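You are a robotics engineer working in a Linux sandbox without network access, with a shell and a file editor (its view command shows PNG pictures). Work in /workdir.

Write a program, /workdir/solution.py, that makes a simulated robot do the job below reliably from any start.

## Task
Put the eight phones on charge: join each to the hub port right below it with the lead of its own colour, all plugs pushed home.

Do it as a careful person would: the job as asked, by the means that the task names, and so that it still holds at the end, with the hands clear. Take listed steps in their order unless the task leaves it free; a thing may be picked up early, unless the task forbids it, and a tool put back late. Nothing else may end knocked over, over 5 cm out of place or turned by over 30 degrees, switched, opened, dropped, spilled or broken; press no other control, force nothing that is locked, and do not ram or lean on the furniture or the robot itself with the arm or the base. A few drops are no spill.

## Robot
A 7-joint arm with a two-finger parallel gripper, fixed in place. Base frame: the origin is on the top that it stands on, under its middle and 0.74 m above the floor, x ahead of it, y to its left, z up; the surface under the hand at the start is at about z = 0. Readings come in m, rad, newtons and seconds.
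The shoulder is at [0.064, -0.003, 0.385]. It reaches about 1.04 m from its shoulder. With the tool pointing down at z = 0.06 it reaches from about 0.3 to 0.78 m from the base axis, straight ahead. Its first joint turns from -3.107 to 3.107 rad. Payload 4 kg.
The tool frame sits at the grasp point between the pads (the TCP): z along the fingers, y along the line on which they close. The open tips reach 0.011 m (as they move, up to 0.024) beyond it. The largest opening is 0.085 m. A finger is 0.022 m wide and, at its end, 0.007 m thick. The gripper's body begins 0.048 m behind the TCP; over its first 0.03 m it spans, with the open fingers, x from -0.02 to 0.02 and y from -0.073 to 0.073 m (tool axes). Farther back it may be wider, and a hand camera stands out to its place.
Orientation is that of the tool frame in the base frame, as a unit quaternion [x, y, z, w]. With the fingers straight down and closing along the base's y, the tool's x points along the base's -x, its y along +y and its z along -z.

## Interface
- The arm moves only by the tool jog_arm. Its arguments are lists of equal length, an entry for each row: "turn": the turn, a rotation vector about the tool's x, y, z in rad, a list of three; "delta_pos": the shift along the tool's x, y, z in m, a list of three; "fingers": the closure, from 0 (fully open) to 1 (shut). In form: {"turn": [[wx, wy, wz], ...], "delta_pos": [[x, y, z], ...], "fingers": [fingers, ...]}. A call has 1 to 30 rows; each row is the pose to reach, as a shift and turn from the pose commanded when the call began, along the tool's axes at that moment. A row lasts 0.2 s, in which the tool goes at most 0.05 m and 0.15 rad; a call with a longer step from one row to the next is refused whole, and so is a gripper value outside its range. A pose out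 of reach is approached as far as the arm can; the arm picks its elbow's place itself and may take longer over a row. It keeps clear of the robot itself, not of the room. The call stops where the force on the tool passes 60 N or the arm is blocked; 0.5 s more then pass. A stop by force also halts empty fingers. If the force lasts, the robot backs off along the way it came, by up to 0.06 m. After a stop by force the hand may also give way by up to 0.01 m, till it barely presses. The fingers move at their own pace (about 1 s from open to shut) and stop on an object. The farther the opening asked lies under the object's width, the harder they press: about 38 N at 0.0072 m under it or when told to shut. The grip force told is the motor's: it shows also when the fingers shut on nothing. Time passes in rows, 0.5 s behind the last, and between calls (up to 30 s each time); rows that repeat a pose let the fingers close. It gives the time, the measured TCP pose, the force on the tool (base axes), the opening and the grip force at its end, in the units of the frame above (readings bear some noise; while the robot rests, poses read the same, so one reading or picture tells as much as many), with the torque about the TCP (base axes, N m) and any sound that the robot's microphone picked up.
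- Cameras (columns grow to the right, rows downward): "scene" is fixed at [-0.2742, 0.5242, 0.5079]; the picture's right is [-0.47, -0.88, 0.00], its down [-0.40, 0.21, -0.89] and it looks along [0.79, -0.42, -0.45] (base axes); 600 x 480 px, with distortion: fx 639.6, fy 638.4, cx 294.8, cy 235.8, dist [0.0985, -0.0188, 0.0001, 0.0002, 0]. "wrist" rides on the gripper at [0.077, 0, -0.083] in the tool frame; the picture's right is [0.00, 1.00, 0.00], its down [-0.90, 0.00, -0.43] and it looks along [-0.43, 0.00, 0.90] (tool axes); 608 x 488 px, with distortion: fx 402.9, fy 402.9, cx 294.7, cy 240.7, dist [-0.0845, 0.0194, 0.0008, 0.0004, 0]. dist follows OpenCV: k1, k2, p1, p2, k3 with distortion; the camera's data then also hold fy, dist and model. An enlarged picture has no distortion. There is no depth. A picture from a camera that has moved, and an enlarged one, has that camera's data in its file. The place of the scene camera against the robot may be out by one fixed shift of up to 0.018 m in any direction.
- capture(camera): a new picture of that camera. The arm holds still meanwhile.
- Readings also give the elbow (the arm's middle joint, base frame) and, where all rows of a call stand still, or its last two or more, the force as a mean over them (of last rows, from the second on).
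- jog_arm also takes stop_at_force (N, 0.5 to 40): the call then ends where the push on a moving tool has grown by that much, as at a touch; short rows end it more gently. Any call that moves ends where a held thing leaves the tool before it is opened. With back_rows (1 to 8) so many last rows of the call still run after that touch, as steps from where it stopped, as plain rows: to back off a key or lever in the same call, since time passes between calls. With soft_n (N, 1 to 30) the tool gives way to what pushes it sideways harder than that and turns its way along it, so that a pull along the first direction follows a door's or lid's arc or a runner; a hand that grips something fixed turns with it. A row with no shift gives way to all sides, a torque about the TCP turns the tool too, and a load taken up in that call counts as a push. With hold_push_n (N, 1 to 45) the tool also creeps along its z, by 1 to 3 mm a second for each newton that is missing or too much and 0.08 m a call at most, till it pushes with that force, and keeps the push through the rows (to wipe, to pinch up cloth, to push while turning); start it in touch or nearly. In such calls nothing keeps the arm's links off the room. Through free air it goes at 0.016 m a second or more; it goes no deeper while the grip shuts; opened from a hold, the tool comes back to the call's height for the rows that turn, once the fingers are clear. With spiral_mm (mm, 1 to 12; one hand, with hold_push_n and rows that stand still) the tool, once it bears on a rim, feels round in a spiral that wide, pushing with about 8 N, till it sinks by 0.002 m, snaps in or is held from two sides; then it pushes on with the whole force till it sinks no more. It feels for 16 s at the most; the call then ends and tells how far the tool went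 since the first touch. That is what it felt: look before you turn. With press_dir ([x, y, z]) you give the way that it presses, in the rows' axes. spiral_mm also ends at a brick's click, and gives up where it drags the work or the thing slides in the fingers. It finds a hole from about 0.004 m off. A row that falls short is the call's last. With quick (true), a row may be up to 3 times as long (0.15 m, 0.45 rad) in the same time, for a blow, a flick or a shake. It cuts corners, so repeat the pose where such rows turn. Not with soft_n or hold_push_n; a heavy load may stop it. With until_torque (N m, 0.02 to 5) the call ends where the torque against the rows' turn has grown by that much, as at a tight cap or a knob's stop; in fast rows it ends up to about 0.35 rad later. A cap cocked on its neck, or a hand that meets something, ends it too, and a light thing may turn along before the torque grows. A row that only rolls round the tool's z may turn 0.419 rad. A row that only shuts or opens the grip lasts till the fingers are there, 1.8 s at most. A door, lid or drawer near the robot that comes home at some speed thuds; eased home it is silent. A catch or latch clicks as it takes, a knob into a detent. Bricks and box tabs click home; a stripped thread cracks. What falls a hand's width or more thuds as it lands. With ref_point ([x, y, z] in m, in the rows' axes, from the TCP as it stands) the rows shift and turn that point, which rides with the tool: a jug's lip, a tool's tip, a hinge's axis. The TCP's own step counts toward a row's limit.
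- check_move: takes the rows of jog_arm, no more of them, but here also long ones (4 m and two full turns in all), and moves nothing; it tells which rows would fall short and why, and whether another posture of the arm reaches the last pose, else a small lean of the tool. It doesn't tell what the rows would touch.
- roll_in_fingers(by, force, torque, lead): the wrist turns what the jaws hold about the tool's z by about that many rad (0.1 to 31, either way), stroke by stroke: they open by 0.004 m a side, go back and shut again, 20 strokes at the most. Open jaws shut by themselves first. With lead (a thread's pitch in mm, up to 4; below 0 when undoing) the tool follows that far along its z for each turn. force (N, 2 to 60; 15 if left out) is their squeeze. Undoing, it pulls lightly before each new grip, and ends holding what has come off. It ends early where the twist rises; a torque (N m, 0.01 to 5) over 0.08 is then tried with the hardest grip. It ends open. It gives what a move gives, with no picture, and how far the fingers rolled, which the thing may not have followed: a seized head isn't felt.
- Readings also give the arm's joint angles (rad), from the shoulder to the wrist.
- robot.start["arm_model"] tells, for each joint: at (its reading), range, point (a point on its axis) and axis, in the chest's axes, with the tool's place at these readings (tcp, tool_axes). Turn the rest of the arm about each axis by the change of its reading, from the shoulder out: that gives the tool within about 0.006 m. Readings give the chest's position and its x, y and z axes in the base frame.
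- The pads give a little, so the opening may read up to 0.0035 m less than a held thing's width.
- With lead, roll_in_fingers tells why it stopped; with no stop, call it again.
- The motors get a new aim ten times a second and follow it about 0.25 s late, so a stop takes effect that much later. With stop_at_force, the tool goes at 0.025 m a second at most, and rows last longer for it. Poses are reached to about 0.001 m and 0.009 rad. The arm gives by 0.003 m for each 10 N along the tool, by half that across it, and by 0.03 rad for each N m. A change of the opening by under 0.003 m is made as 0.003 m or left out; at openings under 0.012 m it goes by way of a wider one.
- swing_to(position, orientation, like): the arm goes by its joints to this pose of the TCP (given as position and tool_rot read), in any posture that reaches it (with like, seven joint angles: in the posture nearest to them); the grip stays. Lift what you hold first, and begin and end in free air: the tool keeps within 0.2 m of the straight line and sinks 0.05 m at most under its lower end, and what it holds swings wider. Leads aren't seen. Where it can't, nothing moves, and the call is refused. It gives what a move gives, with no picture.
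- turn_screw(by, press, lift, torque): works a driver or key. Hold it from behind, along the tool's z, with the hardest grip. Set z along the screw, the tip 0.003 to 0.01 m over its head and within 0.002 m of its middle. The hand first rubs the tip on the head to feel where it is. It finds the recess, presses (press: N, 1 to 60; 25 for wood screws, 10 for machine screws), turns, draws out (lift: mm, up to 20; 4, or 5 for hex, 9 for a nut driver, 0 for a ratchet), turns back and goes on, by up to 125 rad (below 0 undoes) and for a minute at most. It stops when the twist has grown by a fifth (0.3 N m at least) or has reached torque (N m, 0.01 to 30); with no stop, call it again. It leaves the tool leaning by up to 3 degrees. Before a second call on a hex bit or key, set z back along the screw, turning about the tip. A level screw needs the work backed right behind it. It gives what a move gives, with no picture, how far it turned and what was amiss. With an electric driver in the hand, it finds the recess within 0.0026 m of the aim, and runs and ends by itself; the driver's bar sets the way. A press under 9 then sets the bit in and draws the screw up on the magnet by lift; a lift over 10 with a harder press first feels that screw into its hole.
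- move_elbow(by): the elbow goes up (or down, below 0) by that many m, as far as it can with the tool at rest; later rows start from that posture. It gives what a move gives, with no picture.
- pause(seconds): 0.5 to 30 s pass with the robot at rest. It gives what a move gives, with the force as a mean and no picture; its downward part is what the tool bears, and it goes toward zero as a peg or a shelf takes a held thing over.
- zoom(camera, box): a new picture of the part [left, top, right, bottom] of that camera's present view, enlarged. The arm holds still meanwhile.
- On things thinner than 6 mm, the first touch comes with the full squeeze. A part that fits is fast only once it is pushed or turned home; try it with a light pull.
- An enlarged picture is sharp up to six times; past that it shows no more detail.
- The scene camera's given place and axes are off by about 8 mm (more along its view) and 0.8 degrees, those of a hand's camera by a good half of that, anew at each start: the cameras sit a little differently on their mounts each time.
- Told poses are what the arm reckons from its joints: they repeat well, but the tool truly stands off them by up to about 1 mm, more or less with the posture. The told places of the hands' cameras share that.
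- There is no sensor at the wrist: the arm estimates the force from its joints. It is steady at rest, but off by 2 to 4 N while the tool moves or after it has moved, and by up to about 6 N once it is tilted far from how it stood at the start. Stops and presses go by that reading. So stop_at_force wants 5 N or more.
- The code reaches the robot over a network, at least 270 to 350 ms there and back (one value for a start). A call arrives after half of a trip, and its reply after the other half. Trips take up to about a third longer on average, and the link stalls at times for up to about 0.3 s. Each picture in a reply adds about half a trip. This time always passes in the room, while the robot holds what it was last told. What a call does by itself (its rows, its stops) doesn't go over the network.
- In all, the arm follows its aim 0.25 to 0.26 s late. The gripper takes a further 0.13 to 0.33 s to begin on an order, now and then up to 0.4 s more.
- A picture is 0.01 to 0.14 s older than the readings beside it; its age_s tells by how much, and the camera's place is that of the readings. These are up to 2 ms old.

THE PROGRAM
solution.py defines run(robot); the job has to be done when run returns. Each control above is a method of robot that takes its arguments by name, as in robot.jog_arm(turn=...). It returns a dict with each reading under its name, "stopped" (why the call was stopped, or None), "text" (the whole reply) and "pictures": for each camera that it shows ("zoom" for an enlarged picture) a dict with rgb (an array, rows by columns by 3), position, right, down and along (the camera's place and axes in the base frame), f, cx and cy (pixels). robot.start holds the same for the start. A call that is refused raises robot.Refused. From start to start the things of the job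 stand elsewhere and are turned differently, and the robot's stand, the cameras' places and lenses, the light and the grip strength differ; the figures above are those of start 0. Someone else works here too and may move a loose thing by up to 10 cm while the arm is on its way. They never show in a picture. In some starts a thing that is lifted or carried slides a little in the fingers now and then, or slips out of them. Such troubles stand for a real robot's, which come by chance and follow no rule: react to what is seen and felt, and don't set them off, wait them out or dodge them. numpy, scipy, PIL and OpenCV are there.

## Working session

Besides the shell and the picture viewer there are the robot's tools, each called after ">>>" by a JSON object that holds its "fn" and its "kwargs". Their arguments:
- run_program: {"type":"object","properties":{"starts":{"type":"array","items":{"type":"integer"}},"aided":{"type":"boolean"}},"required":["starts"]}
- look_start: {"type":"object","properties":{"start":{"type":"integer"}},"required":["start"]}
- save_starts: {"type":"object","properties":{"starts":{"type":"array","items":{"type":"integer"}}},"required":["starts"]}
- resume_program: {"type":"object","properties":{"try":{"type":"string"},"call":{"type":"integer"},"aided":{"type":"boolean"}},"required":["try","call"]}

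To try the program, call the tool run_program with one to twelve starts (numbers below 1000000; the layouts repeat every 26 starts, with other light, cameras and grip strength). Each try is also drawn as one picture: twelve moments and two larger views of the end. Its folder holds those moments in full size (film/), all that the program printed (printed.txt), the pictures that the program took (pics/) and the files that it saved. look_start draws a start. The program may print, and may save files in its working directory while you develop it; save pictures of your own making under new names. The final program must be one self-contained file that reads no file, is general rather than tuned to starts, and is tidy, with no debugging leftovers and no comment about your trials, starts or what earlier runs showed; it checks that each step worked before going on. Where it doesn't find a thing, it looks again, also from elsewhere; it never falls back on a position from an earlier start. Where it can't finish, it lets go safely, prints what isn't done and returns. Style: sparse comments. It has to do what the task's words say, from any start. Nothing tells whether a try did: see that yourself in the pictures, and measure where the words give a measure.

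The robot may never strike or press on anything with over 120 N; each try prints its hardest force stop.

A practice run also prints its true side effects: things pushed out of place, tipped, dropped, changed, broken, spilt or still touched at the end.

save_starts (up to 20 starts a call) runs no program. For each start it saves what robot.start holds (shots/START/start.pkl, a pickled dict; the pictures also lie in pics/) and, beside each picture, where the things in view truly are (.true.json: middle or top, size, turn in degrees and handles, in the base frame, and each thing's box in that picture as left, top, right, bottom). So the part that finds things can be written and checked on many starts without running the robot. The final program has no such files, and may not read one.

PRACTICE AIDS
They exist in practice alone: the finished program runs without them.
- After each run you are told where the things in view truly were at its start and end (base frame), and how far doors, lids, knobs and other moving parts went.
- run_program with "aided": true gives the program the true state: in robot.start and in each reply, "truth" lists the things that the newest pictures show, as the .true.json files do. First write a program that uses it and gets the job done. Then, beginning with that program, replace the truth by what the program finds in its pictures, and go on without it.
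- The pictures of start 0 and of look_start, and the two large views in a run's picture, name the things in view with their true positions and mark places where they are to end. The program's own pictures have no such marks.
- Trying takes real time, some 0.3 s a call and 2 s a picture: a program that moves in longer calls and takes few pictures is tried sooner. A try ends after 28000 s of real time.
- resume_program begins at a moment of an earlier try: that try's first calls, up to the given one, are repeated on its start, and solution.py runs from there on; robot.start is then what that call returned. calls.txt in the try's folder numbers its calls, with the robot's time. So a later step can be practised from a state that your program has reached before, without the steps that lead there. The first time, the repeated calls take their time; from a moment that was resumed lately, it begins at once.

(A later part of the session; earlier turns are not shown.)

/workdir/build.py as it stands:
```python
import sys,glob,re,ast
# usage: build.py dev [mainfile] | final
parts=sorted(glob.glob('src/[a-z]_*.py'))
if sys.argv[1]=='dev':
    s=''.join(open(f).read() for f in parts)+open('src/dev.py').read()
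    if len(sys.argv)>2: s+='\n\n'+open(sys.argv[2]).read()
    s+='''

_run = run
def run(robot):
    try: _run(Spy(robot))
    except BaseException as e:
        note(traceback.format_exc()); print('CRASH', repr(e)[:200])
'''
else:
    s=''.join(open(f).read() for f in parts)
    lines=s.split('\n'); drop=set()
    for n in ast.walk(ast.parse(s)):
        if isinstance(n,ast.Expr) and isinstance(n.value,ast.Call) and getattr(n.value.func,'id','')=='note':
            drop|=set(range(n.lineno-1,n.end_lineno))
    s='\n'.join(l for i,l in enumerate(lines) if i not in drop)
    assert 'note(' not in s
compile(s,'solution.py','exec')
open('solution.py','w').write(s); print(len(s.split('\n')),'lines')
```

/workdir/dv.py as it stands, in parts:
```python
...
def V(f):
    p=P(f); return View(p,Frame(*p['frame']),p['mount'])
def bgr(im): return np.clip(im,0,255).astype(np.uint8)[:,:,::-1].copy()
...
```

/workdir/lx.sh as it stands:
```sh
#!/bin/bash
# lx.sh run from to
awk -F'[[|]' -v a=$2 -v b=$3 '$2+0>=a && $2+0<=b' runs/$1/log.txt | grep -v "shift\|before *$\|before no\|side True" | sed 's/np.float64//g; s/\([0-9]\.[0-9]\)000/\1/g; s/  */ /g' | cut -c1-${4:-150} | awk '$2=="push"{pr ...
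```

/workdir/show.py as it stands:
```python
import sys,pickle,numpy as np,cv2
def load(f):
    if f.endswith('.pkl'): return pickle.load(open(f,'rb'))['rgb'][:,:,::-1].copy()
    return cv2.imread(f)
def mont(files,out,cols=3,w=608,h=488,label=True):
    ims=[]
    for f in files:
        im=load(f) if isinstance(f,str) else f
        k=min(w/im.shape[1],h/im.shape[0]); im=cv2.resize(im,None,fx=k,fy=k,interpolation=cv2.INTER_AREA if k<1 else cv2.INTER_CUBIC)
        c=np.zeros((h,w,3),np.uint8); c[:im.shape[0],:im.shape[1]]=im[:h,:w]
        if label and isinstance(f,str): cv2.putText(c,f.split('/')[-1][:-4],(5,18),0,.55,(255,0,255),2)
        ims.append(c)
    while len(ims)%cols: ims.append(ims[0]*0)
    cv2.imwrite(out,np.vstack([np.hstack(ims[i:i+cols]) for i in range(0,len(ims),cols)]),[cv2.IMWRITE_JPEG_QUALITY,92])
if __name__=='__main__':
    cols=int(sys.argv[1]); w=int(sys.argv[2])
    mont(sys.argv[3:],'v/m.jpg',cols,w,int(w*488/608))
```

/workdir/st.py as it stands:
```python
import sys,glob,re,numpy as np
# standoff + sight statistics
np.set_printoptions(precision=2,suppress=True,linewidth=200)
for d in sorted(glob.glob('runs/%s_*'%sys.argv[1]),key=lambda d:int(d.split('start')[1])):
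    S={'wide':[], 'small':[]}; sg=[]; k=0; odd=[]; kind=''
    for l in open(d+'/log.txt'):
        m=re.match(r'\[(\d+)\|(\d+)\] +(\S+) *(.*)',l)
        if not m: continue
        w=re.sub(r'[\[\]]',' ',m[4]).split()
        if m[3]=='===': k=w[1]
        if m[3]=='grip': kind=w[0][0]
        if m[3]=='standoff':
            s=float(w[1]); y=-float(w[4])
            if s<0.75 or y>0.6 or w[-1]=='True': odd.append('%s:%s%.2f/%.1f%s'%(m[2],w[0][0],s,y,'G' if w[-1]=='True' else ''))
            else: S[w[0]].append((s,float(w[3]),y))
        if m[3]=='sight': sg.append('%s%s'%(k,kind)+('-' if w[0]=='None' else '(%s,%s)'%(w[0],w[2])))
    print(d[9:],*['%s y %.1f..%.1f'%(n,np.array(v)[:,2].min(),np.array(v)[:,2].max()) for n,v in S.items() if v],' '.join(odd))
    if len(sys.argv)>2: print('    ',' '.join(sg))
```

>>> {"fn": "run_program", "kwargs": {"starts": [227,231,208,211,215,217,218,221,224,226,232,230]}}

```text
start 227: the program ran to its end; ended at 1366 s after 827 calls; force stops 0; side effects: none; picture: runs/034_start227/film.png
truly, at the start (base frame, m): red charging lead middle [0.356, 0.153, 0.003]; wide red plug middle [0.325, 0.216, 0.004], turned 14.0 degrees; small red plug middle [0.351, 0.225, 0.004], turned 17.0 degrees; yellow charging lead middle [0.559, 0.232, 0.002]; wide yellow plug middle [0.544, 0.303, 0.004], turned -2.0 degrees; small yellow plug middle [0.578, 0.301, 0.004], turned -2.0 degrees; blue charging lead middle [0.355, 0.239, 0.004]; wide blue plug middle [0.31, 0.297, 0.004], turned 27.0 degrees; small blue plug middle [0.337, 0.305, 0.004], turned 28.0 degrees; white charging lead middle [0.401, 0.233, 0.005]; wide white plug middle [0.383, 0.298, 0.004], turned -2.0 degrees; small white plug middle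 [0.413, 0.306, 0.004], turned 4.0 degrees; green charging lead middle [0.688, 0.145, 0.002]; wide green plug middle [0.685, 0.217, 0.004], turned -11.0 degrees; small green plug middle [0.718, 0.209, 0.004], turned -11.0 degrees; purple charging lead middle [0.783, 0.184, 0.002]
truly, at the end (base frame, m): red charging lead middle [0.324, 0.331, 0.049]; wide red plug middle [0.297, 0.342, 0.032], turned 0.0 degrees; small red plug middle [0.297, 0.395, 0.079], turned 0.0 degrees; yellow charging lead middle [0.386, 0.323, 0.044]; wide yellow plug middle [0.363, 0.342, 0.032], turned 0.0 degrees; small yellow plug middle [0.363, 0.395, 0.079], turned 0.0 degrees; blue charging lead middle [0.453, 0.325, 0.046]; wide blue plug middle [0.429, 0.342, 0.032], turned 0.0 degrees; small blue plug middle [0.429, 0.395, 0.079], turned 0.0 degrees; white charging lead middle [0.519, 0.324, 0.044]; wide white plug middle [0.495, 0.342, 0.032], turned 0.0 degrees; small white plug middle [0.495, 0.395, 0.079], turned 0.0 degrees; green charging lead middle [0.584, 0.324, 0.045]; wide green plug middle [0.561, 0.342, 0.032], turned 0.0 degrees; small green plug middle [0.561, 0.395, 0.079], turned 0.0 degrees; purple charging lead middle [0.65, 0.325, 0.045]
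All phones are on charge.

start 231: the program ran to its end; ended at 1207 s after 733 calls; force stops 0; side effects: none; picture: runs/034_start231/film.png
truly, at the start (base frame, m): red charging lead middle [0.356, 0.151, 0.002]; wide red plug middle [0.33, 0.219, 0.004], turned 7.0 degrees; small red plug middle [0.364, 0.222, 0.004], turned 7.0 degrees; yellow charging lead middle [0.567, 0.192, 0.002]; wide yellow plug middle [0.544, 0.261, 0.004], turned 5.0 degrees; small yellow plug middle [0.578, 0.263, 0.004], turned 5.0 degrees; blue charging lead middle [0.306, 0.233, 0.002]; wide blue plug middle [0.289, 0.3, 0.004], turned 9.0 degrees; small blue plug middle [0.323, 0.304, 0.004], turned 9.0 degrees; white charging lead middle [0.394, 0.212, 0.002]; wide white plug middle [0.4, 0.287, 0.004], turned -28.0 degrees; small white plug middle [0.43, 0.27, 0.004], turned -28.0 degrees; green charging lead middle [0.698, 0.179, 0.002]; wide green plug middle [0.689, 0.251, 0.004], turned -6.0 degrees; small green plug middle [0.723, 0.246, 0.004], turned -6.0 degrees; purple charging lead middle [0.772, 0.236, 0.002]
truly, at the end (base frame, m): red charging lead middle [0.321, 0.321, 0.047]; wide red plug middle [0.297, 0.342, 0.032], turned 0.0 degrees; small red plug middle [0.297, 0.395, 0.079], turned 0.0 degrees; yellow charging lead middle [0.386, 0.322, 0.044]; wide yellow plug middle [0.363, 0.342, 0.032], turned 0.0 degrees; small yellow plug middle [0.363, 0.395, 0.079], turned 0.0 degrees; blue charging lead middle [0.44, 0.306, 0.055]; wide blue plug middle [0.429, 0.342, 0.032], turned 0.0 degrees; small blue plug middle [0.429, 0.395, 0.079], turned 0.0 degrees; white charging lead middle [0.52, 0.324, 0.044]; wide white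 plug middle [0.495, 0.342, 0.032], turned 0.0 degrees; small white plug middle [0.494, 0.395, 0.079], turned 0.0 degrees; green charging lead middle [0.583, 0.322, 0.044]; wide green plug middle [0.561, 0.342, 0.032], turned 0.0 degrees; small green plug middle [0.56, 0.395, 0.079], turned 0.0 degrees; purple charging lead middle [0.65, 0.324, 0.044]
All phones are on charge.

start 208: the program ran to its end; ended at 1547 s after 969 calls; force stops 0; side effects: none; picture: runs/034_start208/film.png
truly, at the start (base frame, m): red charging lead middle [0.296, 0.216, 0.002]; wide red plug middle [0.287, 0.287, 0.004], turned -6.0 degrees; small red plug middle [0.321, 0.282, 0.004], turned -6.0 degrees; yellow charging lead middle [0.517, 0.221, 0.002]; wide yellow plug middle [0.5, 0.291, 0.004], turned 0.0 degrees; small yellow plug middle [0.534, 0.29, 0.004], turned 0.0 degrees; blue charging lead middle [0.253, 0.135, 0.002]; wide blue plug middle [0.225, 0.202, 0.004], turned 9.0 degrees; small blue plug middle [0.259, 0.206, 0.004], turned 9.0 degrees; white charging lead middle [0.376, 0.222, 0.002]; wide white plug middle [0.359, 0.292, 0.004], turned 0.0 degrees; small white plug middle [0.393, 0.291, 0.004], turned 0.0 degrees; green charging lead middle [0.621, 0.154, 0.003]; wide green plug middle [0.639, 0.225, 0.004], turned -28.0 degrees; small green plug middle [0.668, 0.207, 0.004], turned -28.0 degrees; purple charging lead middle [0.675, 0.236, 0.002]
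truly, at the end (base frame, m): red charging lead middle [0.27, 0.321, 0.048]; wide red plug middle [0.247, 0.342, 0.032], turned 0.0 degrees; small red plug middle [0.247, 0.395, 0.079], turned 0.0 degrees; yellow charging lead middle [0.335, 0.318, 0.045]; wide yellow plug middle [0.313, 0.342, 0.032], turned 0.0 degrees; small yellow plug middle [0.313, 0.395, 0.079], turned 0.0 degrees; blue charging lead middle [0.403, 0.324, 0.047]; wide blue plug middle [0.379, 0.342, 0.032], turned 0.0 degrees; small blue plug middle [0.38, 0.395, 0.079], turned 0.0 degrees; white charging lead middle [0.468, 0.321, 0.046]; wide white plug middle [0.445, 0.342, 0.032], turned 0.0 degrees; small white plug middle [0.445, 0.395, 0.079], turned 0.0 degrees; green charging lead middle [0.534, 0.325, 0.046]; wide green plug middle [0.511, 0.342, 0.032], turned 0.0 degrees; small green plug middle [0.51, 0.395, 0.079], turned 0.0 degrees; purple charging lead middle [0.6, 0.324, 0.045]
All phones are on charge.

start 211: the program ran to its end; ended at 1192 s after 752 calls; force stops 0; side effects: none; picture: runs/034_start211/film.png
truly, at the start (base frame, m): red charging lead middle [0.303, 0.128, 0.002]; wide red plug middle [0.287, 0.198, 0.004], turned -1.0 degrees; small red plug middle [0.321, 0.196, 0.004], turned -1.0 degrees; yellow charging lead middle [0.495, 0.114, 0.002]; wide yellow plug middle [0.496, 0.186, 0.004], turned -15.0 degrees; small yellow plug middle [0.529, 0.177, 0.004], turned -14.0 degrees; blue charging lead middle [0.198, 0.18, 0.002]; wide blue plug middle [0.209, 0.253, 0.004], turned -27.0 degrees; small blue plug middle [0.238, 0.236, 0.004], turned -27.0 degrees; white charging lead middle [0.372, 0.154, 0.002]; wide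 white plug middle [0.354, 0.224, 0.004], turned 1.0 degrees; small white plug middle [0.388, 0.224, 0.004], turned 1.0 degrees; green charging lead middle [0.641, 0.142, 0.002]; wide green plug middle [0.637, 0.214, 0.004], turned -11.0 degrees; small green plug middle [0.67, 0.207, 0.004], turned -11.0 degrees; purple charging lead middle [0.75, 0.186, 0.002]
truly, at the end (base frame, m): red charging lead middle [0.27, 0.271, 0.048]; wide red plug middle [0.247, 0.292, 0.032], turned 0.0 degrees; small red plug middle [0.247, 0.345, 0.079], turned 0.0 degrees; yellow charging lead middle [0.336, 0.273, 0.045]; wide yellow plug middle [0.313, 0.292, 0.032], turned 0.0 degrees; small yellow plug middle [0.313, 0.345, 0.079], turned 0.0 degrees; blue charging lead middle [0.411, 0.287, 0.057]; wide blue plug middle [0.379, 0.292, 0.032], turned 0.0 degrees; small blue plug middle [0.379, 0.345, 0.079], turned 0.0 degrees; white charging lead middle [0.468, 0.272, 0.045]; wide white plug middle [0.445, 0.292, 0.032], turned 0.0 degrees; small white plug middle [0.445, 0.345, 0.079], turned 0.0 degrees; green charging lead middle [0.535, 0.267, 0.046]; wide green plug middle [0.511, 0.292, 0.032], turned 0.0 degrees; small green plug middle [0.511, 0.345, 0.079], turned 0.0 degrees; purple charging lead middle [0.606, 0.274, 0.049]
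All phones are on charge.

start 215: the program ran to its end; ended at 1254 s after 761 calls; force stops 0; side effects: none; picture: runs/034_start215/film.png
truly, at the start (base frame, m): red charging lead middle [0.323, 0.146, 0.002]; wide red plug middle [0.348, 0.215, 0.004], turned -31.0 degrees; small red plug middle [0.374, 0.194, 0.004], turned -32.0 degrees; yellow charging lead middle [0.566, 0.2, 0.002]; wide yellow plug middle [0.546, 0.27, 0.004], turned 3.0 degrees; small yellow plug middle [0.58, 0.27, 0.004], turned 3.0 degrees; blue charging lead middle [0.292, 0.146, 0.004]; wide blue plug middle [0.262, 0.209, 0.004], turned 9.0 degrees; small blue plug middle [0.293, 0.219, 0.004], turned 11.0 degrees; white charging lead middle [0.518, 0.143, 0.002]; wide white plug middle [0.495, 0.212, 0.004], turned 5.0 degrees; small white plug middle [0.529, 0.214, 0.004], turned 5.0 degrees; green charging lead middle [0.693, 0.14, 0.003]; wide green plug middle [0.677, 0.211, 0.005], turned 0.0 degrees; small green plug middle [0.711, 0.209, 0.004], turned -1.0 degrees; purple charging lead middle [0.778, 0.238, 0.002]
truly, at the end (base frame, m): red charging lead middle [0.32, 0.324, 0.044]; wide red plug middle [0.297, 0.342, 0.032], turned 0.0 degrees; small red plug middle [0.297, 0.395, 0.079], turned 0.0 degrees; yellow charging lead middle [0.387, 0.326, 0.046]; wide yellow plug middle [0.363, 0.342, 0.032], turned 0.0 degrees; small yellow plug middle [0.363, 0.395, 0.079], turned 0.0 degrees; blue charging lead middle [0.45, 0.319, 0.042]; wide blue plug middle [0.429, 0.342, 0.032], turned 0.0 degrees; small blue plug middle [0.428, 0.395, 0.079], turned 0.0 degrees; white charging lead middle [0.518, 0.322, 0.044]; wide white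 plug middle [0.495, 0.342, 0.032], turned 0.0 degrees; small white plug middle [0.494, 0.395, 0.079], turned 0.0 degrees; green charging lead middle [0.585, 0.325, 0.046]; wide green plug middle [0.561, 0.342, 0.032], turned 0.0 degrees; small green plug middle [0.56, 0.395, 0.079], turned 0.0 degrees; purple charging lead middle [0.65, 0.324, 0.045]
All phones are on charge.

start 217: the program ran to its end; ended at 1114 s after 673 calls; force stops 0; side effects: none; picture: runs/034_start217/film.png
truly, at the start (base frame, m): red charging lead middle [0.369, 0.203, 0.002]; wide red plug middle [0.34, 0.269, 0.004], turned 10.0 degrees; small red plug middle [0.373, 0.274, 0.004], turned 10.0 degrees; yellow charging lead middle [0.574, 0.191, 0.002]; wide yellow plug middle [0.545, 0.258, 0.004], turned 10.0 degrees; small yellow plug middle [0.579, 0.262, 0.004], turned 10.0 degrees; blue charging lead middle [0.273, 0.239, 0.002]; wide blue plug middle [0.261, 0.311, 0.004], turned -4.0 degrees; small blue plug middle [0.295, 0.307, 0.004], turned -4.0 degrees; white charging lead middle [0.436, 0.237, 0.002]; wide white plug middle [0.409, 0.305, 0.004], turned 8.0 degrees; small white plug middle [0.443, 0.308, 0.004], turned 8.0 degrees; green charging lead middle [0.692, 0.167, 0.002]; wide green plug middle [0.699, 0.239, 0.004], turned -19.0 degrees; small green plug middle [0.731, 0.227, 0.004], turned -19.0 degrees; purple charging lead middle [0.759, 0.225, 0.002]
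truly, at the end (base frame, m): red charging lead middle [0.321, 0.322, 0.047]; wide red plug middle [0.297, 0.342, 0.032], turned 0.0 degrees; small red plug middle [0.298, 0.395, 0.079], turned 0.0 degrees; yellow charging lead middle [0.387, 0.325, 0.046]; wide yellow plug middle [0.363, 0.342, 0.032], turned 0.0 degrees; small yellow plug middle [0.364, 0.395, 0.079], turned 0.0 degrees; blue charging lead middle [0.453, 0.316, 0.048]; wide blue plug middle [0.429, 0.342, 0.032], turned 0.0 degrees; small blue plug middle [0.429, 0.395, 0.079], turned 0.0 degrees; white charging lead middle [0.518, 0.322, 0.042]; wide white plug middle [0.495, 0.342, 0.032], turned 0.0 degrees; small white plug middle [0.495, 0.395, 0.079], turned 0.0 degrees; green charging lead middle [0.584, 0.315, 0.048]; wide green plug middle [0.561, 0.342, 0.032], turned 0.0 degrees; small green plug middle [0.561, 0.395, 0.079], turned 0.0 degrees; purple charging lead middle [0.65, 0.324, 0.044]
All phones are on charge.

start 218: the program ran to its end; ended at 1392 s after 909 calls; force stops 0; side effects: none; picture: runs/034_start218/film.png
truly, at the start (base frame, m): red charging lead middle [0.287, -0.142, 0.002]; wide red plug middle [0.323, -0.079, 0.004], turned -43.0 degrees; small red plug middle [0.347, -0.103, 0.004], turned -43.0 degrees; yellow charging lead middle [0.5, -0.226, 0.002]; wide yellow plug middle [0.536, -0.163, 0.004], turned -43.0 degrees; small yellow plug middle [0.56, -0.187, 0.004], turned -43.0 degrees; blue charging lead middle [0.314, -0.051, 0.002]; wide blue plug middle [0.368, -0.007, 0.004], turned -59.0 degrees; small blue plug middle [0.385, -0.037, 0.004], turned -60.0 degrees; white charging lead middle [0.363, -0.134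, 0.002]; wide white plug middle [0.414, -0.082, 0.004], turned -58.0 degrees; small white plug middle [0.431, -0.111, 0.004], turned -58.0 degrees; green charging lead middle [0.491, -0.367, 0.002]; wide green plug middle [0.523, -0.302, 0.004], turned -40.0 degrees; small green plug middle [0.548, -0.325, 0.004], turned -40.0 degrees; purple charging lead middle [0.599, -0.408, 0.002]
truly, at the end (base frame, m): red charging lead middle [0.386, 0.003, 0.046]; wide red plug middle [0.381, 0.032, 0.032], turned -45.0 degrees; small red plug middle [0.419, 0.069, 0.079], turned -45.0 degrees; yellow charging lead middle [0.432, -0.044, 0.043]; wide yellow plug middle [0.428, -0.015, 0.032], turned -45.0 degrees; small yellow plug middle [0.466, 0.023, 0.079], turned -45.0 degrees; blue charging lead middle [0.462, -0.097, 0.051]; wide blue plug middle [0.474, -0.062, 0.031], turned -45.0 degrees; small blue plug middle [0.513, -0.024, 0.079], turned -45.0 degrees; white charging lead middle [0.523, -0.138, 0.044]; wide white plug middle [0.521, -0.108, 0.032], turned -45.0 degrees; small white plug middle [0.559, -0.07, 0.079], turned -45.0 degrees; green charging lead middle [0.57, -0.185, 0.045]; wide green plug middle [0.568, -0.155, 0.032], turned -45.0 degrees; small green plug middle [0.605, -0.117, 0.079], turned -45.0 degrees; purple charging lead middle [0.617, -0.23, 0.044]
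All phones are on charge.

start 221: the program ran to its end; ended at 1369 s after 773 calls; force stops 0; side effects: none; picture: runs/034_start221/film.png
truly, at the start (base frame, m): red charging lead middle [0.267, 0.153, 0.002]; wide red plug middle [0.287, 0.222, 0.004], turned -30.0 degrees; small red plug middle [0.316, 0.204, 0.004], turned -30.0 degrees; yellow charging lead middle [0.528, 0.222, 0.002]; wide yellow plug middle [0.494, 0.286, 0.004], turned 15.0 degrees; small yellow plug middle [0.527, 0.293, 0.004], turned 14.0 degrees; blue charging lead middle [0.27, 0.235, 0.002]; wide blue plug middle [0.276, 0.298, 0.004], turned -1.0 degrees; small blue plug middle [0.31, 0.296, 0.004], turned -2.0 degrees; white charging lead middle [0.381, 0.18, 0.002]; wide white plug middle [0.363, 0.25, 0.004], turned 1.0 degrees; small white plug middle [0.397, 0.25, 0.004], turned 1.0 degrees; green charging lead middle [0.668, 0.146, 0.002]; wide green plug middle [0.638, 0.212, 0.004], turned 11.0 degrees; small green plug middle [0.672, 0.217, 0.004], turned 11.0 degrees; purple charging lead middle [0.725, 0.13, 0.002]
truly, at the end (base frame, m): red charging lead middle [0.271, 0.323, 0.046]; wide red plug middle [0.247, 0.342, 0.032], turned 0.0 degrees; small red plug middle [0.247, 0.395, 0.079], turned 0.0 degrees; yellow charging lead middle [0.336, 0.322, 0.043]; wide yellow plug middle [0.313, 0.342, 0.032], turned 0.0 degrees; small yellow plug middle [0.313, 0.395, 0.079], turned 0.0 degrees; blue charging lead middle [0.364, 0.308, 0.06]; wide blue plug middle [0.379, 0.342, 0.032], turned 0.0 degrees; small blue plug middle [0.379, 0.395, 0.079], turned 0.0 degrees; white charging lead middle [0.469, 0.323, 0.045]; wide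 white plug middle [0.445, 0.342, 0.032], turned 0.0 degrees; small white plug middle [0.445, 0.395, 0.079], turned 0.0 degrees; green charging lead middle [0.534, 0.323, 0.045]; wide green plug middle [0.511, 0.342, 0.032], turned 0.0 degrees; small green plug middle [0.511, 0.395, 0.079], turned 0.0 degrees; purple charging lead middle [0.6, 0.324, 0.044]
All phones are on charge.

start 224: the program ran to its end; ended at 1086 s after 709 calls; force stops 0; side effects: none; picture: runs/034_start224/film.png
truly, at the start (base frame, m): red charging lead middle [0.349, 0.213, 0.002]; wide red plug middle [0.337, 0.284, 0.004], turned -4.0 degrees; small red plug middle [0.371, 0.281, 0.004], turned -4.0 degrees; yellow charging lead middle [0.575, 0.246, 0.006]; wide yellow plug middle [0.547, 0.312, 0.004], turned 8.0 degrees; small yellow plug middle [0.581, 0.316, 0.004], turned 8.0 degrees; blue charging lead middle [0.253, 0.154, 0.002]; wide blue plug middle [0.256, 0.226, 0.004], turned -16.0 degrees; small blue plug middle [0.288, 0.215, 0.004], turned -16.0 degrees; white charging lead middle [0.418, 0.195, 0.002]; wide white plug middle [0.405, 0.266, 0.004], turned -3.0 degrees; small white plug middle [0.438, 0.263, 0.004], turned -3.0 degrees; green charging lead middle [0.708, 0.241, 0.002]; wide green plug middle [0.689, 0.311, 0.004], turned 1.0 degrees; small green plug middle [0.723, 0.31, 0.004], turned 1.0 degrees; purple charging lead middle [0.786, 0.232, 0.002]
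truly, at the end (base frame, m): red charging lead middle [0.32, 0.321, 0.048]; wide red plug middle [0.297, 0.342, 0.032], turned 0.0 degrees; small red plug middle [0.297, 0.395, 0.079], turned 0.0 degrees; yellow charging lead middle [0.384, 0.31, 0.053]; wide yellow plug middle [0.363, 0.342, 0.032], turned 0.0 degrees; small yellow plug middle [0.363, 0.395, 0.079], turned 0.0 degrees; blue charging lead middle [0.448, 0.31, 0.055]; wide blue plug middle [0.429, 0.342, 0.032], turned 0.0 degrees; small blue plug middle [0.429, 0.395, 0.079], turned 0.0 degrees; white charging lead middle [0.518, 0.322, 0.045]; wide white plug middle [0.495, 0.342, 0.032], turned 0.0 degrees; small white plug middle [0.494, 0.395, 0.079], turned 0.0 degrees; green charging lead middle [0.583, 0.322, 0.044]; wide green plug middle [0.561, 0.342, 0.032], turned 0.0 degrees; small green plug middle [0.561, 0.395, 0.079], turned 0.0 degrees; purple charging lead middle [0.65, 0.323, 0.044]
All phones are on charge.

start 226: the program ran to its end; ended at 1275 s after 768 calls; force stops 0; side effects: none; picture: runs/034_start226/film.png
truly, at the start (base frame, m): red charging lead middle [0.273, -0.075, 0.002]; wide red plug middle [0.311, -0.013, 0.004], turned -45.0 degrees; small red plug middle [0.334, -0.039, 0.004], turned -45.0 degrees; yellow charging lead middle [0.467, -0.209, 0.002]; wide yellow plug middle [0.49, -0.141, 0.004], turned -33.0 degrees; small yellow plug middle [0.518, -0.16, 0.004], turned -33.0 degrees; blue charging lead middle [0.176, -0.046, 0.002]; wide blue plug middle [0.234, -0.002, 0.004], turned -66.0 degrees; small blue plug middle [0.246, -0.034, 0.004], turned -66.0 degrees; white charging lead middle [0.344, -0.068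, 0.002]; wide white plug middle [0.375, -0.002, 0.004], turned -41.0 degrees; small white plug middle [0.4, -0.025, 0.004], turned -41.0 degrees; green charging lead middle [0.492, -0.351, 0.003]; wide green plug middle [0.525, -0.285, 0.004], turned -39.0 degrees; small green plug middle [0.549, -0.308, 0.004], turned -39.0 degrees; purple charging lead middle [0.514, -0.431, 0.002]
truly, at the end (base frame, m): red charging lead middle [0.351, 0.038, 0.046]; wide red plug middle [0.346, 0.067, 0.032], turned -45.0 degrees; small red plug middle [0.384, 0.104, 0.079], turned -45.0 degrees; yellow charging lead middle [0.399, -0.008, 0.045]; wide yellow plug middle [0.393, 0.02, 0.032], turned -45.0 degrees; small yellow plug middle [0.43, 0.058, 0.079], turned -45.0 degrees; blue charging lead middle [0.449, -0.055, 0.053]; wide blue plug middle [0.439, -0.026, 0.032], turned -45.0 degrees; small blue plug middle [0.477, 0.011, 0.079], turned -45.0 degrees; white charging lead middle [0.514, -0.095, 0.062]; wide white plug middle [0.486, -0.073, 0.033], turned -44.0 degrees; small white plug middle [0.524, -0.036, 0.079], turned -45.0 degrees; green charging lead middle [0.536, -0.149, 0.045]; wide green plug middle [0.532, -0.119, 0.032], turned -45.0 degrees; small green plug middle [0.57, -0.082, 0.079], turned -45.0 degrees; purple charging lead middle [0.583, -0.195, 0.045]
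All phones are on charge.

start 232: the program ran to its end; ended at 1035 s after 648 calls; force stops 0; side effects: none; picture: runs/034_start232/film.png
truly, at the start (base frame, m): red charging lead middle [0.326, 0.208, 0.002]; wide red plug middle [0.288, 0.269, 0.004], turned 19.0 degrees; small red plug middle [0.32, 0.279, 0.004], turned 19.0 degrees; yellow charging lead middle [0.534, 0.208, 0.002]; wide yellow plug middle [0.499, 0.272, 0.004], turned 15.0 degrees; small yellow plug middle [0.532, 0.28, 0.004], turned 15.0 degrees; blue charging lead middle [0.239, 0.174, 0.002]; wide blue plug middle [0.212, 0.241, 0.004], turned 9.0 degrees; small blue plug middle [0.246, 0.245, 0.004], turned 8.0 degrees; white charging lead middle [0.38, 0.207, 0.002]; wide white plug middle [0.357, 0.276, 0.004], turned 5.0 degrees; small white plug middle [0.391, 0.278, 0.004], turned 5.0 degrees; green charging lead middle [0.653, 0.158, 0.002]; wide green plug middle [0.648, 0.23, 0.004], turned -10.0 degrees; small green plug middle [0.682, 0.223, 0.004], turned -10.0 degrees; purple charging lead middle [0.743, 0.192, 0.002]
truly, at the end (base frame, m): red charging lead middle [0.271, 0.322, 0.047]; wide red plug middle [0.247, 0.342, 0.032], turned 0.0 degrees; small red plug middle [0.247, 0.395, 0.079], turned 0.0 degrees; yellow charging lead middle [0.336, 0.325, 0.046]; wide yellow plug middle [0.313, 0.342, 0.032], turned 0.0 degrees; small yellow plug middle [0.313, 0.395, 0.079], turned 0.0 degrees; blue charging lead middle [0.402, 0.326, 0.046]; wide blue plug middle [0.379, 0.342, 0.032], turned 0.0 degrees; small blue plug middle [0.379, 0.395, 0.079], turned 0.0 degrees; white charging lead middle [0.468, 0.325, 0.045]; wide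 white plug middle [0.445, 0.342, 0.032], turned 0.0 degrees; small white plug middle [0.445, 0.395, 0.079], turned 0.0 degrees; green charging lead middle [0.534, 0.324, 0.045]; wide green plug middle [0.511, 0.342, 0.032], turned 0.0 degrees; small green plug middle [0.511, 0.395, 0.079], turned 0.0 degrees; purple charging lead middle [0.599, 0.327, 0.042]
All phones are on charge.

start 230: the program ran to its end; ended at 1497 s after 893 calls; force stops 0; side effects: none; picture: runs/034_start230/film.png
truly, at the start (base frame, m): red charging lead middle [0.377, 0.148, 0.002]; wide red plug middle [0.338, 0.209, 0.004], turned 19.0 degrees; small red plug middle [0.371, 0.219, 0.004], turned 19.0 degrees; yellow charging lead middle [0.583, 0.235, 0.002]; wide yellow plug middle [0.549, 0.299, 0.004], turned 15.0 degrees; small yellow plug middle [0.582, 0.307, 0.004], turned 15.0 degrees; blue charging lead middle [0.318, 0.227, 0.002]; wide blue plug middle [0.296, 0.283, 0.004], turned 31.0 degrees; small blue plug middle [0.325, 0.3, 0.004], turned 31.0 degrees; white charging lead middle [0.395, 0.215, 0.002]; wide white plug middle [0.381, 0.288, 0.004], turned -21.0 degrees; small white plug middle [0.413, 0.275, 0.004], turned -21.0 degrees; green charging lead middle [0.684, 0.143, 0.002]; wide green plug middle [0.669, 0.214, 0.004], turned -1.0 degrees; small green plug middle [0.703, 0.212, 0.004], turned -1.0 degrees; purple charging lead middle [0.768, 0.233, 0.002]
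truly, at the end (base frame, m): red charging lead middle [0.319, 0.324, 0.048]; wide red plug middle [0.297, 0.342, 0.032], turned 0.0 degrees; small red plug middle [0.297, 0.395, 0.079], turned 0.0 degrees; yellow charging lead middle [0.386, 0.324, 0.044]; wide yellow plug middle [0.363, 0.342, 0.032], turned 0.0 degrees; small yellow plug middle [0.363, 0.395, 0.079], turned 0.0 degrees; blue charging lead middle [0.408, 0.312, 0.055]; wide blue plug middle [0.429, 0.342, 0.032], turned 0.0 degrees; small blue plug middle [0.429, 0.395, 0.079], turned 0.0 degrees; white charging lead middle [0.528, 0.338, 0.056]; wide white plug middle [0.495, 0.342, 0.032], turned 0.0 degrees; small white plug middle [0.495, 0.395, 0.079], turned 0.0 degrees; green charging lead middle [0.59, 0.339, 0.051]; wide green plug middle [0.561, 0.342, 0.032], turned 0.0 degrees; small green plug middle [0.561, 0.395, 0.079], turned 0.0 degrees; purple charging lead middle [0.649, 0.323, 0.043]
All phones are on charge.
```

```bash
cd /workdir && cp -r src keep/src034; python3 lg.py 034 | cut -c1-900; python3 st.py 034 1 | cut -c1-330; python3 ps.py 034
```

```text
034_start208 968|274  |0: d2 d3.*.* |1: d6.*.* |2:.*.* |3:.*.* |4: l7 d4.*.* |5:.*.* |6: d6 l6.*.* |7:.* [666|184 cannot (array([ 0.0132, -0.0168,  0.0035]), 0.45)] [666|184 unplug] {671|184 ['heard: pop']}.* <722|200 the plug is no longer there > <731|204 the plug is no longer there > [735|205 unplug] {740|205 ['heard: pop']} l7.* [836|237 cannot (array([ 0.0237, -0.0241,  0.0035]), 0.28)] [836|237 unplug] {841|237 ['heard: pop']}.. [897|249 pull 0.1106] [902|250 press].*.*
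034_start211 751|220  |0: d2 d3.*.* |1: l6.*.* |2:.*.* |3: d7.*.* |4:.*.* |5:.* [474|132 cannot (array([-0.0341, -0.0406,  0.0035]), 1.28)] [474|132 unplug] {479|132 ['heard: pop']}~ l5.*.* |6:.*.* |7:.*.*
034_start215 760|218  |0: d2.*.* |1: d3 d6.*.* |2: l2.*.* |3:.*.* |4: d4 d4 l4 d7.*.* |5:.*.* |6: d6.*.* |7:.*.*
034_start217 672|194  |0: d2.*.* |1: d3 d6.*.* |2:.*.* |3: l3.*.* |4: d7.*.* |5:.*.* |6:.*.* |7:.*.*
034_start218 908|286  |0: d0 l2 d3 {138|51 7: the held thing left the tool; the commanded pose is now the measured one ['heard: t} <138|51 stopped in row 7: the held thi>.*.* |1:.* {301|106 9: the held thing left the tool; the commanded pose is now the measured one []} <301|106 stopped in row 9: the held thi>.* |2: d6 l2...*.* |3: d4 l7.*.* |4: l6.*.* |5:.*.* |6:.*.* |7:.*.*
034_start221 772|223  |0: d0 l2.*.* |1: d3.*.* |2: d6 l2.*.* |3:.* {377|107 9: the held thing left the tool; the commanded pose is now the measured one []} <377|107 stopped in row 9: the held thi>.* |4: d7.*.* |5:.*.* |6: d6 d6.*.* |7: d7.*.*
034_start224 708|200  |0: l2 d3.*.* |1: d6.*.* |2:.*.* |3: d7.*.* |4:.*.* |5: d5.*.* |6: d6.*.* |7:.*...*
034_start226 767|221  |0: l2 d3.*.* |1: d6.*.* |2:.*.* |3: l3 l3.*.* |4: d4 l4.*.* |5: d7 {552|154 5: the held thing left the tool; the commanded pose is now the measured one []} <552|154 stopped in row 5: the held thi>.*.* |6:.*.* |7:.*.*
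034_start227 826|248  |0: d0 d3.*.* |1: d3 d6.*.* |2: l3.*.* |3:.*.* |4: d4 d7 d4.*.* |5:.*.* |6:.*.* |7: d7 d7.*.*
034_start230 892|262  |0: d0 l2 d3.*.* |1: l6.*.* |2:.*.* |3: d3 l3 {373|107 10: the held thing left the tool; the commanded pose is now the measured one ['heard:} <373|107 stopped in row 10: the held th>.*.* |4: d7.* [500|141 cannot (array([ 0.    , -0.0175,  0.0035]), 0.65)] [500|141 unplug] <504|141 the plug is not square in the > l4 {550|159 5: the held thing left the tool; the commanded pose is now the measured one []} <550|159 stopped in row 5: the held thi> l4 {593|177 ['heard: pop']}.*.* |5:.*.* |6:.*.* |7:. [824|237 pull 0.0710] [829|238 press].*.*
034_start231 732|211  |0: d0 l2 d3.*.* |1: d6.* {225|67 9: the held thing left the tool; the commanded pose is now the measured one []} <225|67 stopped in row 9: the held thi>.* |2:.*.* |3: d7 d3 l3.*.* |4:.*.* |5:.*.* |6:.*.* |7:.*.*
034_start232 647|188  |0: d2 d3.*.* |1:.*.* |2: d6.*.* |3:.*.* |4: d7.*.* |5:.*.* |6:.*.* |7:.*.*
start208 wide y -1.2..-0.2 small y -1.5..-0.5 185:w0.35/7.0 206:w0.28/-0.0 238:w0.29/0.2 250:w0.99/5.0 258:s0.65/-0.8 260:s0.64/-0.8
     0w(-0.2,-0.3) 0s(-0.4,-0.2) 1w(-0.,-0.6) 1s(-0.2,-0.5) 2w(0.3,0.4) 2s(0.1,-0.4) 3w(0.,-0.3) 3s(-0.4,-0.5) 4w(0.,-0.5) 4s(-0.1,-0.4) 5w(-0.,-0.1) 5s(-0.3,-0.3) 6w(0.,-0.1) 6s(-0.,-0.5) 7w(0.2,0.1) 7w(0.,0.) 7w(-0.1,-0.4) 7w(0.2,0.1) 7s(-0.3,-0.2)
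start211 wide y -1.2..-0.0 small y -1.2..-0.5 133:w0.28/7.0 204:s0.66/-0.8 206:s0.67/-1.0
     0w(0.1,-0.3) 0s(-0.2,-0.2) 1w(0.1,0.1) 1s(0.,0.1) 2w(-0.,0.3) 2s(0.3,-0.1) 3w(-0.,-0.3) 3s(-0.1,-0.1) 4w(-0.1,-0.2) 4s(-0.1,-0.2) 5w(0.,-0.1) 5w(0.1,0.) 5s(-0.2,-0.1) 6w(-0.1,-0.2) 6s(0.1,-0.1) 7w(0.2,-0.1) 7s(0.,0.1)
start215 wide y -1.2..0.2 small y -1.0..-0.2 202:s0.65/-0.2 204:s0.66/-0.5
     0w(0.1,-0.3) 0s(-0.1,-0.2) 1w(0.1,-0.5) 1s(-0.2,-0.7) 2w(0.1,-0.4) 2s(-0.1,-0.2) 3w(-0.,-0.3) 3s(-0.,-0.3) 4w(-0.2,-0.3) 4s(-0.2,-0.3) 5w(-0.2,-0.) 5s(-0.1,-0.5) 6w(-0.,-0.) 6s(-0.1,-0.3) 7w(-0.1,0.2) 7s(-0.2,0.1)
start217 wide y -1.0..0.2 small y -1.0..-0.5 178:s0.67/-0.0 180:s0.67/-0.0
     0w(-0.3,-0.2) 0s(-0.3,0.1) 1w(-0.4,-0.2) 1s(-0.5,-0.1) 2w(-0.5,-0.4) 2s(-0.3,-0.2) 3w(-0.4,-0.2) 3s(-0.2,-0.5) 4w(-0.3,-0.5) 4s(-0.4,-0.7) 5w(-0.4,0.2) 5s(-0.6,-0.7) 6w(-0.4,-0.6) 6s(-0.7,-0.5) 7w(-0.5,-0.1) 7s(-0.7,-0.2)
start218 wide y -1.2..-0.0 small y -1.2..-1.0 270:s0.68/-0.8 272:s0.66/-1.0
     0w(0.1,0.4) 0s(-0.1,-0.2) 1w(-0.1,-0.1) 1s(-0.,0.2) 2w(-0.3,0.2) 2s(-0.1,0.2) 3w(-0.,0.1) 3s(0.,-0.1) 4w(-0.,-0.) 4s(-0.2,0.1) 5w(-0.1,0.1) 5s(-0.1,0.1) 6w(-0.,0.1) 6s(0.1,0.1) 7w(0.,0.2) 7s(0.1,0.)
start221 wide y -1.2..-0.0 small y -1.2..-0.2 207:s0.64/-0.5 209:s0.66/-0.2
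     0w(0.2,-0.4) 0s(-0.,-0.2) 1w(-0.,-0.2) 1s(0.,-0.4) 2w(0.,-0.3) 2s(-0.1,-0.2) 3w(-0.,-0.3) 3s(0.1,-0.3) 4w(-0.1,-0.3) 4s(-0.2,-0.3) 5w(-0.1,-0.6) 5s(0.,-0.4) 6w(-0.,-0.7) 6s(0.,-0.6) 7w(0.1,-0.4) 7s(0.5,-0.2)
start224 wide y -1.5..-0.2 small y -1.5..-1.0 184:s0.67/-0.5 186:s0.67/-1.2
     0w(-0.1,0.1) 0s(-0.1,0.) 1w(-0.2,0.) 1s(0.1,0.1) 2w(-0.4,0.) 2s(-0.2,0.) 3w(-0.3,-0.1) 3s(-0.4,-0.) 4w(-0.2,-0.1) 4s(-0.4,0.2) 5w(-0.1,0.2) 5s(-0.2,0.1) 6w(0.,0.3) 6s(-0.3,0.1) 7w(-0.,0.6) 7s(-0.4,0.2)
start226 wide y -1.0..-0.2 small y -1.2..-0.5 205:s0.64/-1.0 207:s0.65/-1.0
     0w(-0.2,-0.4) 0s(-0.,-0.4) 1w(-0.1,-0.4) 1s(-0.1,0.) 2w(-0.3,-0.4) 2s(-0.,0.) 3w(-0.1,-0.3) 3s(-0.2,-0.2) 4w(0.,-0.5) 4s(-0.1,-0.3) 5w(-0.,-0.5) 5s(-0.3,-0.4) 6w(-0.1,-0.3) 6s(0.2,-0.3) 7w(-0.1,-0.3) 7s(0.1,-0.2)
start227 wide y -1.2..-0.2 small y -1.0..-0.5 232:s0.64/-0.0 234:s0.64/-0.0
     0w(0.1,-0.3) 0s(-0.1,-0.4) 1w(-0.3,-0.3) 1s(-0.,-0.2) 2w(-0.1,-0.4) 2s(-0.2,-0.5) 3w(-0.,-0.6) 3s(-0.1,-0.3) 4w(-0.4,-0.5) 4s(-0.3,-0.2) 5w(-0.,-0.6) 5s(-0.,-0.5) 6w(0.,-0.6) 6s(0.,0.) 7w(-0.,0.2) 7s(-0.,0.3)
start230 wide y -1.0..-0.0 small y -1.2..-0.5 238:w0.98/1.5 246:s0.65/-0.8 248:s0.65/-0.8
     0w(0.,-0.1) 0s(-0.1,0.) 1w(-0.,-0.) 1s(0.1,-0.1) 2w(-0.2,-0.2) 2s(-0.2,-0.2) 3w(-0.4,-0.2) 3s(0.,-0.1) 4w- 4w(0.3,-0.1) 4s(0.,0.) 5w(-0.1,-0.3) 5s(-0.3,-0.3) 6w(0.,-0.2) 6s(-0.2,-0.2) 7w(0.2,0.4) 7s(-0.1,0.3)
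start231 wide y -1.5..-0.0 small y -1.2..-0.8 195:s0.65/-1.8 197:s0.65/-0.5
     0w(0.5,0.5) 0s(-0.1,-0.) 1w(-0.4,-0.1) 1s(-0.1,-0.3) 2w(-0.4,0.1) 2s(0.,-0.) 3w(-0.2,-0.2) 3s(-0.3,0.) 4w- 4s(-0.5,-0.2) 5w(-0.3,-0.2) 5s(-0.3,-0.4) 6w(-0.2,-0.2) 6s(-0.5,-0.1) 7w(-0.1,-0.4) 7s(-0.3,-0.3)
start232 wide y -1.2..-0.0 small y -1.2..-0.8 172:s0.65/-0.8 174:s0.64/-0.8
     0w(-0.1,0.2) 0s(-0.1,-0.2) 1w(-0.1,0.1) 1s(-0.2,0.2) 2w(0.1,-0.1) 2s(-0.2,-0.) 3w(-0.1,-0.1) 3s(-0.2,-0.1) 4w(0.,0.1) 4s(-0.2,0.1) 5w(0.2,-0.1) 5s(-0.1,-0.) 6w(0.1,-0.1) 6s(-0.,-0.1) 7w(0.1,0.) 7s(-0.2,-0.)
small 96 max short at push>f (successes): [(8, 4.9), (10, 3.3), (12, 1.8), (14, 1.8), (16, 1.8), (18, -1.1), (20, -1.1), (22, -2.2)] min short [-4.0, -3.5, -3.3, -3.2, -3.2, -3.1, -2.9, -2.9]
 widths [0.0118 0.0118 0.012  0.012  0.0125] grip err z [-0.7  -0.42  0.    0.81  1.  ]
  034_start224 661 (0.012, 0.55, [0.1, -0.3, -0.0]) 8/5.0 12/4.6
  034_start224 667 (0.012, 0.55, [0.1, -0.3, -0.0]) 4/4.8 10/4.7 13/4.5
wide 101 max short at push>f (successes): [(8, 6.4), (10, 6.4), (12, 6.4), (14, 6.2), (16, 6.2), (18, 4.8), (20, 4.7), (22, 4.7)] min short [-3.0, -2.3, -2.2, -2.2, -2.0, -2.0, -2.0, -1.9]
 widths [0.0158 0.0158 0.016  0.0161 0.0165] grip err z [-0.6 -0.5  0.2  0.9  0.9]
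  034_start208 878 (0.0164, 0.4, [0.2, -0.2, -0.1]) 5/6.5 10/6.1 14/6.0 18/5.8 22/5.5 26/5.1 28/4.2
  034_start208 889 (0.0164, 0.4, [0.2, -0.2, -0.1]) 3/5.3 9/3.9 14/2.7 18/2.3 22/1.7 26/1.2 28/0.4
  034_start218 453 (0.0159, 0.15, [-0.6, -0.2, -0.2]) 10/9.0 12/9.0
  034_start218 459 (0.0159, 0.15, [-0.6, -0.2, -0.2]) 10/9.1
  034_start230 817 (0.0158, 0.35, [0.3, -0.3, -0.2]) 6/6.8 11/5.9 15/4.8 19/4.0 21/2.7 21/-1.5
```

View /workdir/runs/034_start226/film.png

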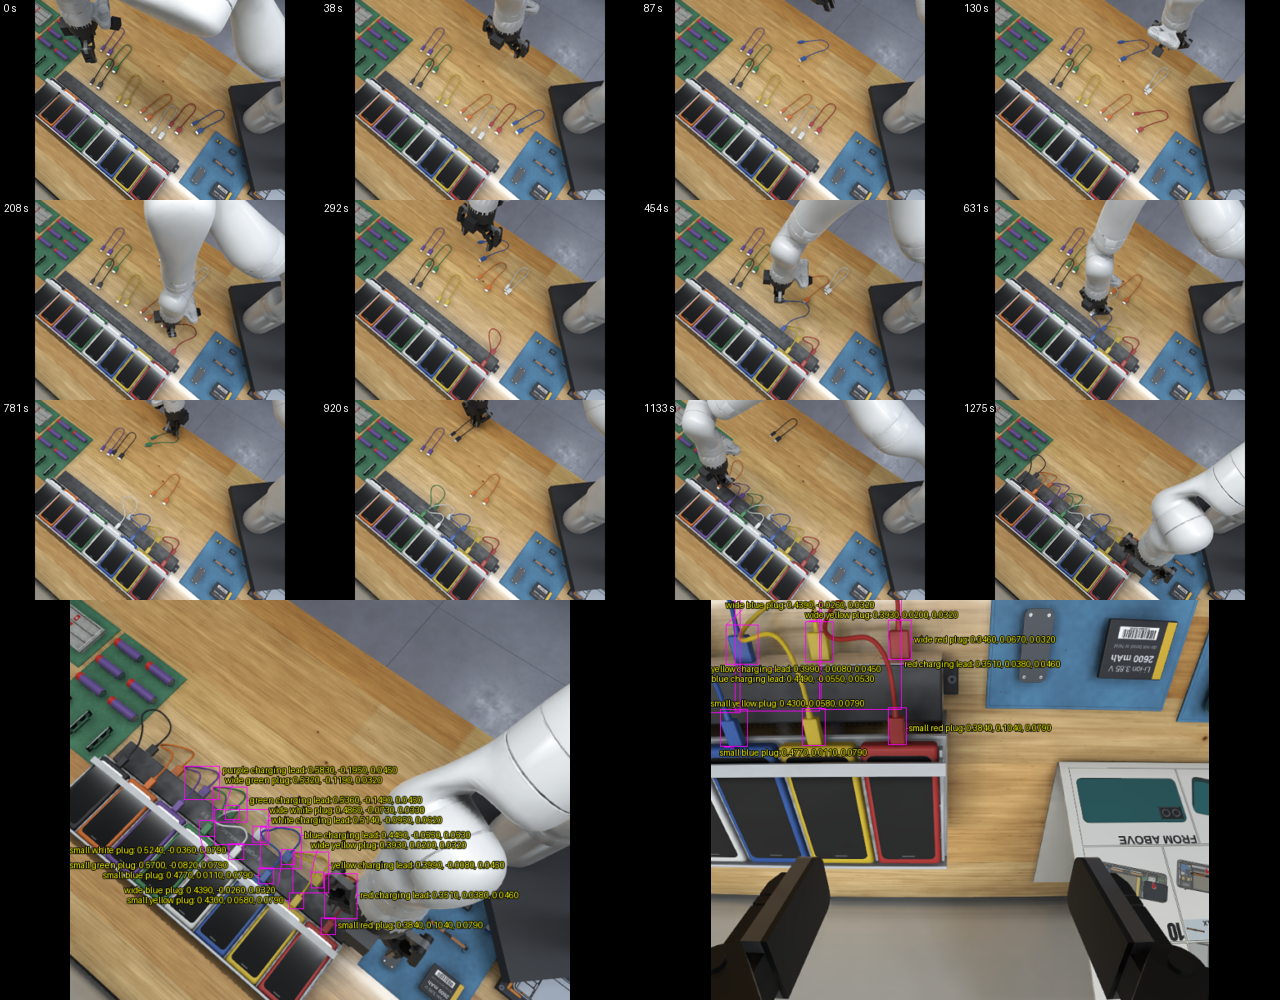

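```bash
cd /workdir && python3 build.py final && cp solution.py keep/v034.py && ./lx.sh 034_start230 478 600 | cut -c1-170; ./lx.sh 034_start208 640 742 | cut -c1-170 | grep -v standoff; python3 - <<'E'
from dv import *
ims=[]
for r,n in ((230,139),(230,140),(230,141),(230,144),(230,153),(230,176),(208,184),(208,198),(208,199),(208,200),(208,204),(208,237)):
    ims.append(bgr(V('runs/034_start%d/p%03d.pkl'%(r,n)).rgb))
mont(ims,'v/m.jpg',4,380,305)
E
```

```text
1465 lines
[480|138] grip wide 0.0158 tilt 0.15 strain -0.087 [0.6017 0.999 1.9 ] [0.1482 0.0862 0.3738] [ 0.1 1.2 -0.3 1. 0.2 0.9 -1.6]
[485|139] sight None 0.1536
6.3/6.4 9.3/5.0 13.6/3.9 
[492|139] ! jog_arm None ['heard: snap']
14.1/-0.8 20.6/-1.0 
[498|140] standoff wide 0.8300 0.4700 [-0.75 1. 0. ] False
[498|140] inspect 4 [-1.0, -1000.0]
[500|141] EV cannot (array([ 0. , -0.0175, 0.0035]), 0.65)
[500|141] EV unplug
[504|141] grip wide 0.0023 tilt 0.15 strain -0.148 [-4.608 -4.592 8.2 ] [-0.8695 -2.1076 3.0743] [ 0.4 1.1 -0.2 1.4 0.1 0.7 -2.1]
[504|141] SETBACK 4 the plug is not square in the fingers 
[506|141] inspect 4 [-1000.0, -1000.0]
[518|146] scan 4:1/0.7 5:2/0.8 6:2/0.8 7:2/0.8 map146
[542|158] scan 4:1/0.7 5:2/0.8 6:2/0.8 7:2/0.8 map158
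[542|158] park 4 lift 7 [ 0.312 -0.0995 0.002 ] [ 0.24 -0.41 0. ] 0.0
[548|159] grip cable 0.0020 tilt 0.15 strain -0.103 [-0.1993 0.4003 -0.6 ] [ 0.3383 -0.336 0.2743] [ 0.2 1.3 -0.8 1.1 1. 1.2 0.6]
[550|159] ! jog_arm stopped in row 5: the held thing left the tool; the commanded pose is now the measured one []
[550|159] SETBACK 4 stopped in row 5: the held thing left the tool; the commanded pose is now the measured one 
[552|159] inspect 4 [-1000.0, -1000.0]
[563|164] scan 4:1/0.7 5:2/0.8 6:2/0.8 7:2/0.8 map164
[587|176] scan 4:1/0.7 5:2/0.8 6:2/0.8 7:2/0.8 map176
[587|176] park 4 lift 0 [ 0.3437 -0.0901 0.002 ] [ 0.24 -0.41 0. ] 0.0
[592|177] grip cable 0.0023 tilt 0.15 strain -0.037 [-0.2972 1.6005 0.5 ] [-0.3521 -0.6203 -0.1257] [ 0.2 1.4 -0.6 0.7 0.5 1.3 -0.7]
[593|177] ! jog_arm None ['heard: pop']
[642|180] side 1.0331
[644|181] close 7 wide [-0.3518 -0.1762 0.004 ] yaw 18 pitch -0 score 1.05 
[647|181] grip wide 0.0160 tilt 0.20 strain -0.075 [ 0.2 -0.1 1.6] [-0.189 0.042 -0.008] [ 0.1 0.9 -0.3 2.2 0.2 0. -1.8]
[652|182] sight [0.2 0. 0.1] 0.1994
5.7/6.6 10.7/4.6 15.0/3.4 
[658|182] ! jog_arm None ['heard: snap']
14.6/-0.7 20.2/-0.9 
[664|183] inspect 7 [-0.8, -1000.0]
[666|184] EV cannot (array([ 0.0132, -0.0168, 0.0035]), 0.45)
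[666|184] EV unplug
[670|184] grip wide 0.0160 tilt 0.20 strain -0.021 [-0.6001 -0.4999 0.7 ] [-0.3322 0.1309 -0.2085] [ 0.3 1.4 -0.3 0.6 0.2 1.1 -2. ]
[671|184] ! jog_arm None ['heard: pop']
[677|185] inspect 7 [-1000.0, -1000.0]
[680|187] inspect 6 [-0.2, -0.8]
[692|192] scan 7:2/0.6 map192
[695|194] side 0.9389
[697|195] close 7 wide [ 0.008 -0.0713 0.0056] yaw 5 pitch 9 score 0.98 
[700|195] grip wide 0.0160 tilt 0.25 strain -0.019 [ 0.5999 -1.1001 1.7 ] [ 0.0606 -0.499 0.2577] [ 0.3 1.4 -0.3 0.6 0.2 1.2 -1.9]
[705|196] sight [0. 0. 0.] 0.2530
5.0/6.3 9.9/4.3 14.1/3.1 
[711|196] ! jog_arm None ['heard: snap']
14.8/-0.8 20.3/-1.0 
[717|197] inspect 7 [-0.8, -1000.0]
[722|200] side 0.7426
[722|200] SETBACK 7 the plug is no longer there 
[726|201] inspect 7 [-0.8, -1000.0]
[731|204] side 0.7469
[731|204] SETBACK 7 the plug is no longer there 
[735|205] inspect 7 [-0.8, -1000.0]
[735|205] EV unplug
[739|205] grip wide 0.0160 tilt 0.20 strain -0.021 [-0.3002 -1.3 2. ] [-0.3322 -0.2691 0.1915] [ 0.3 1.4 -0.3 0.6 0.1 1.1 -2. ]
[740|205] ! jog_arm None ['heard: pop']
```

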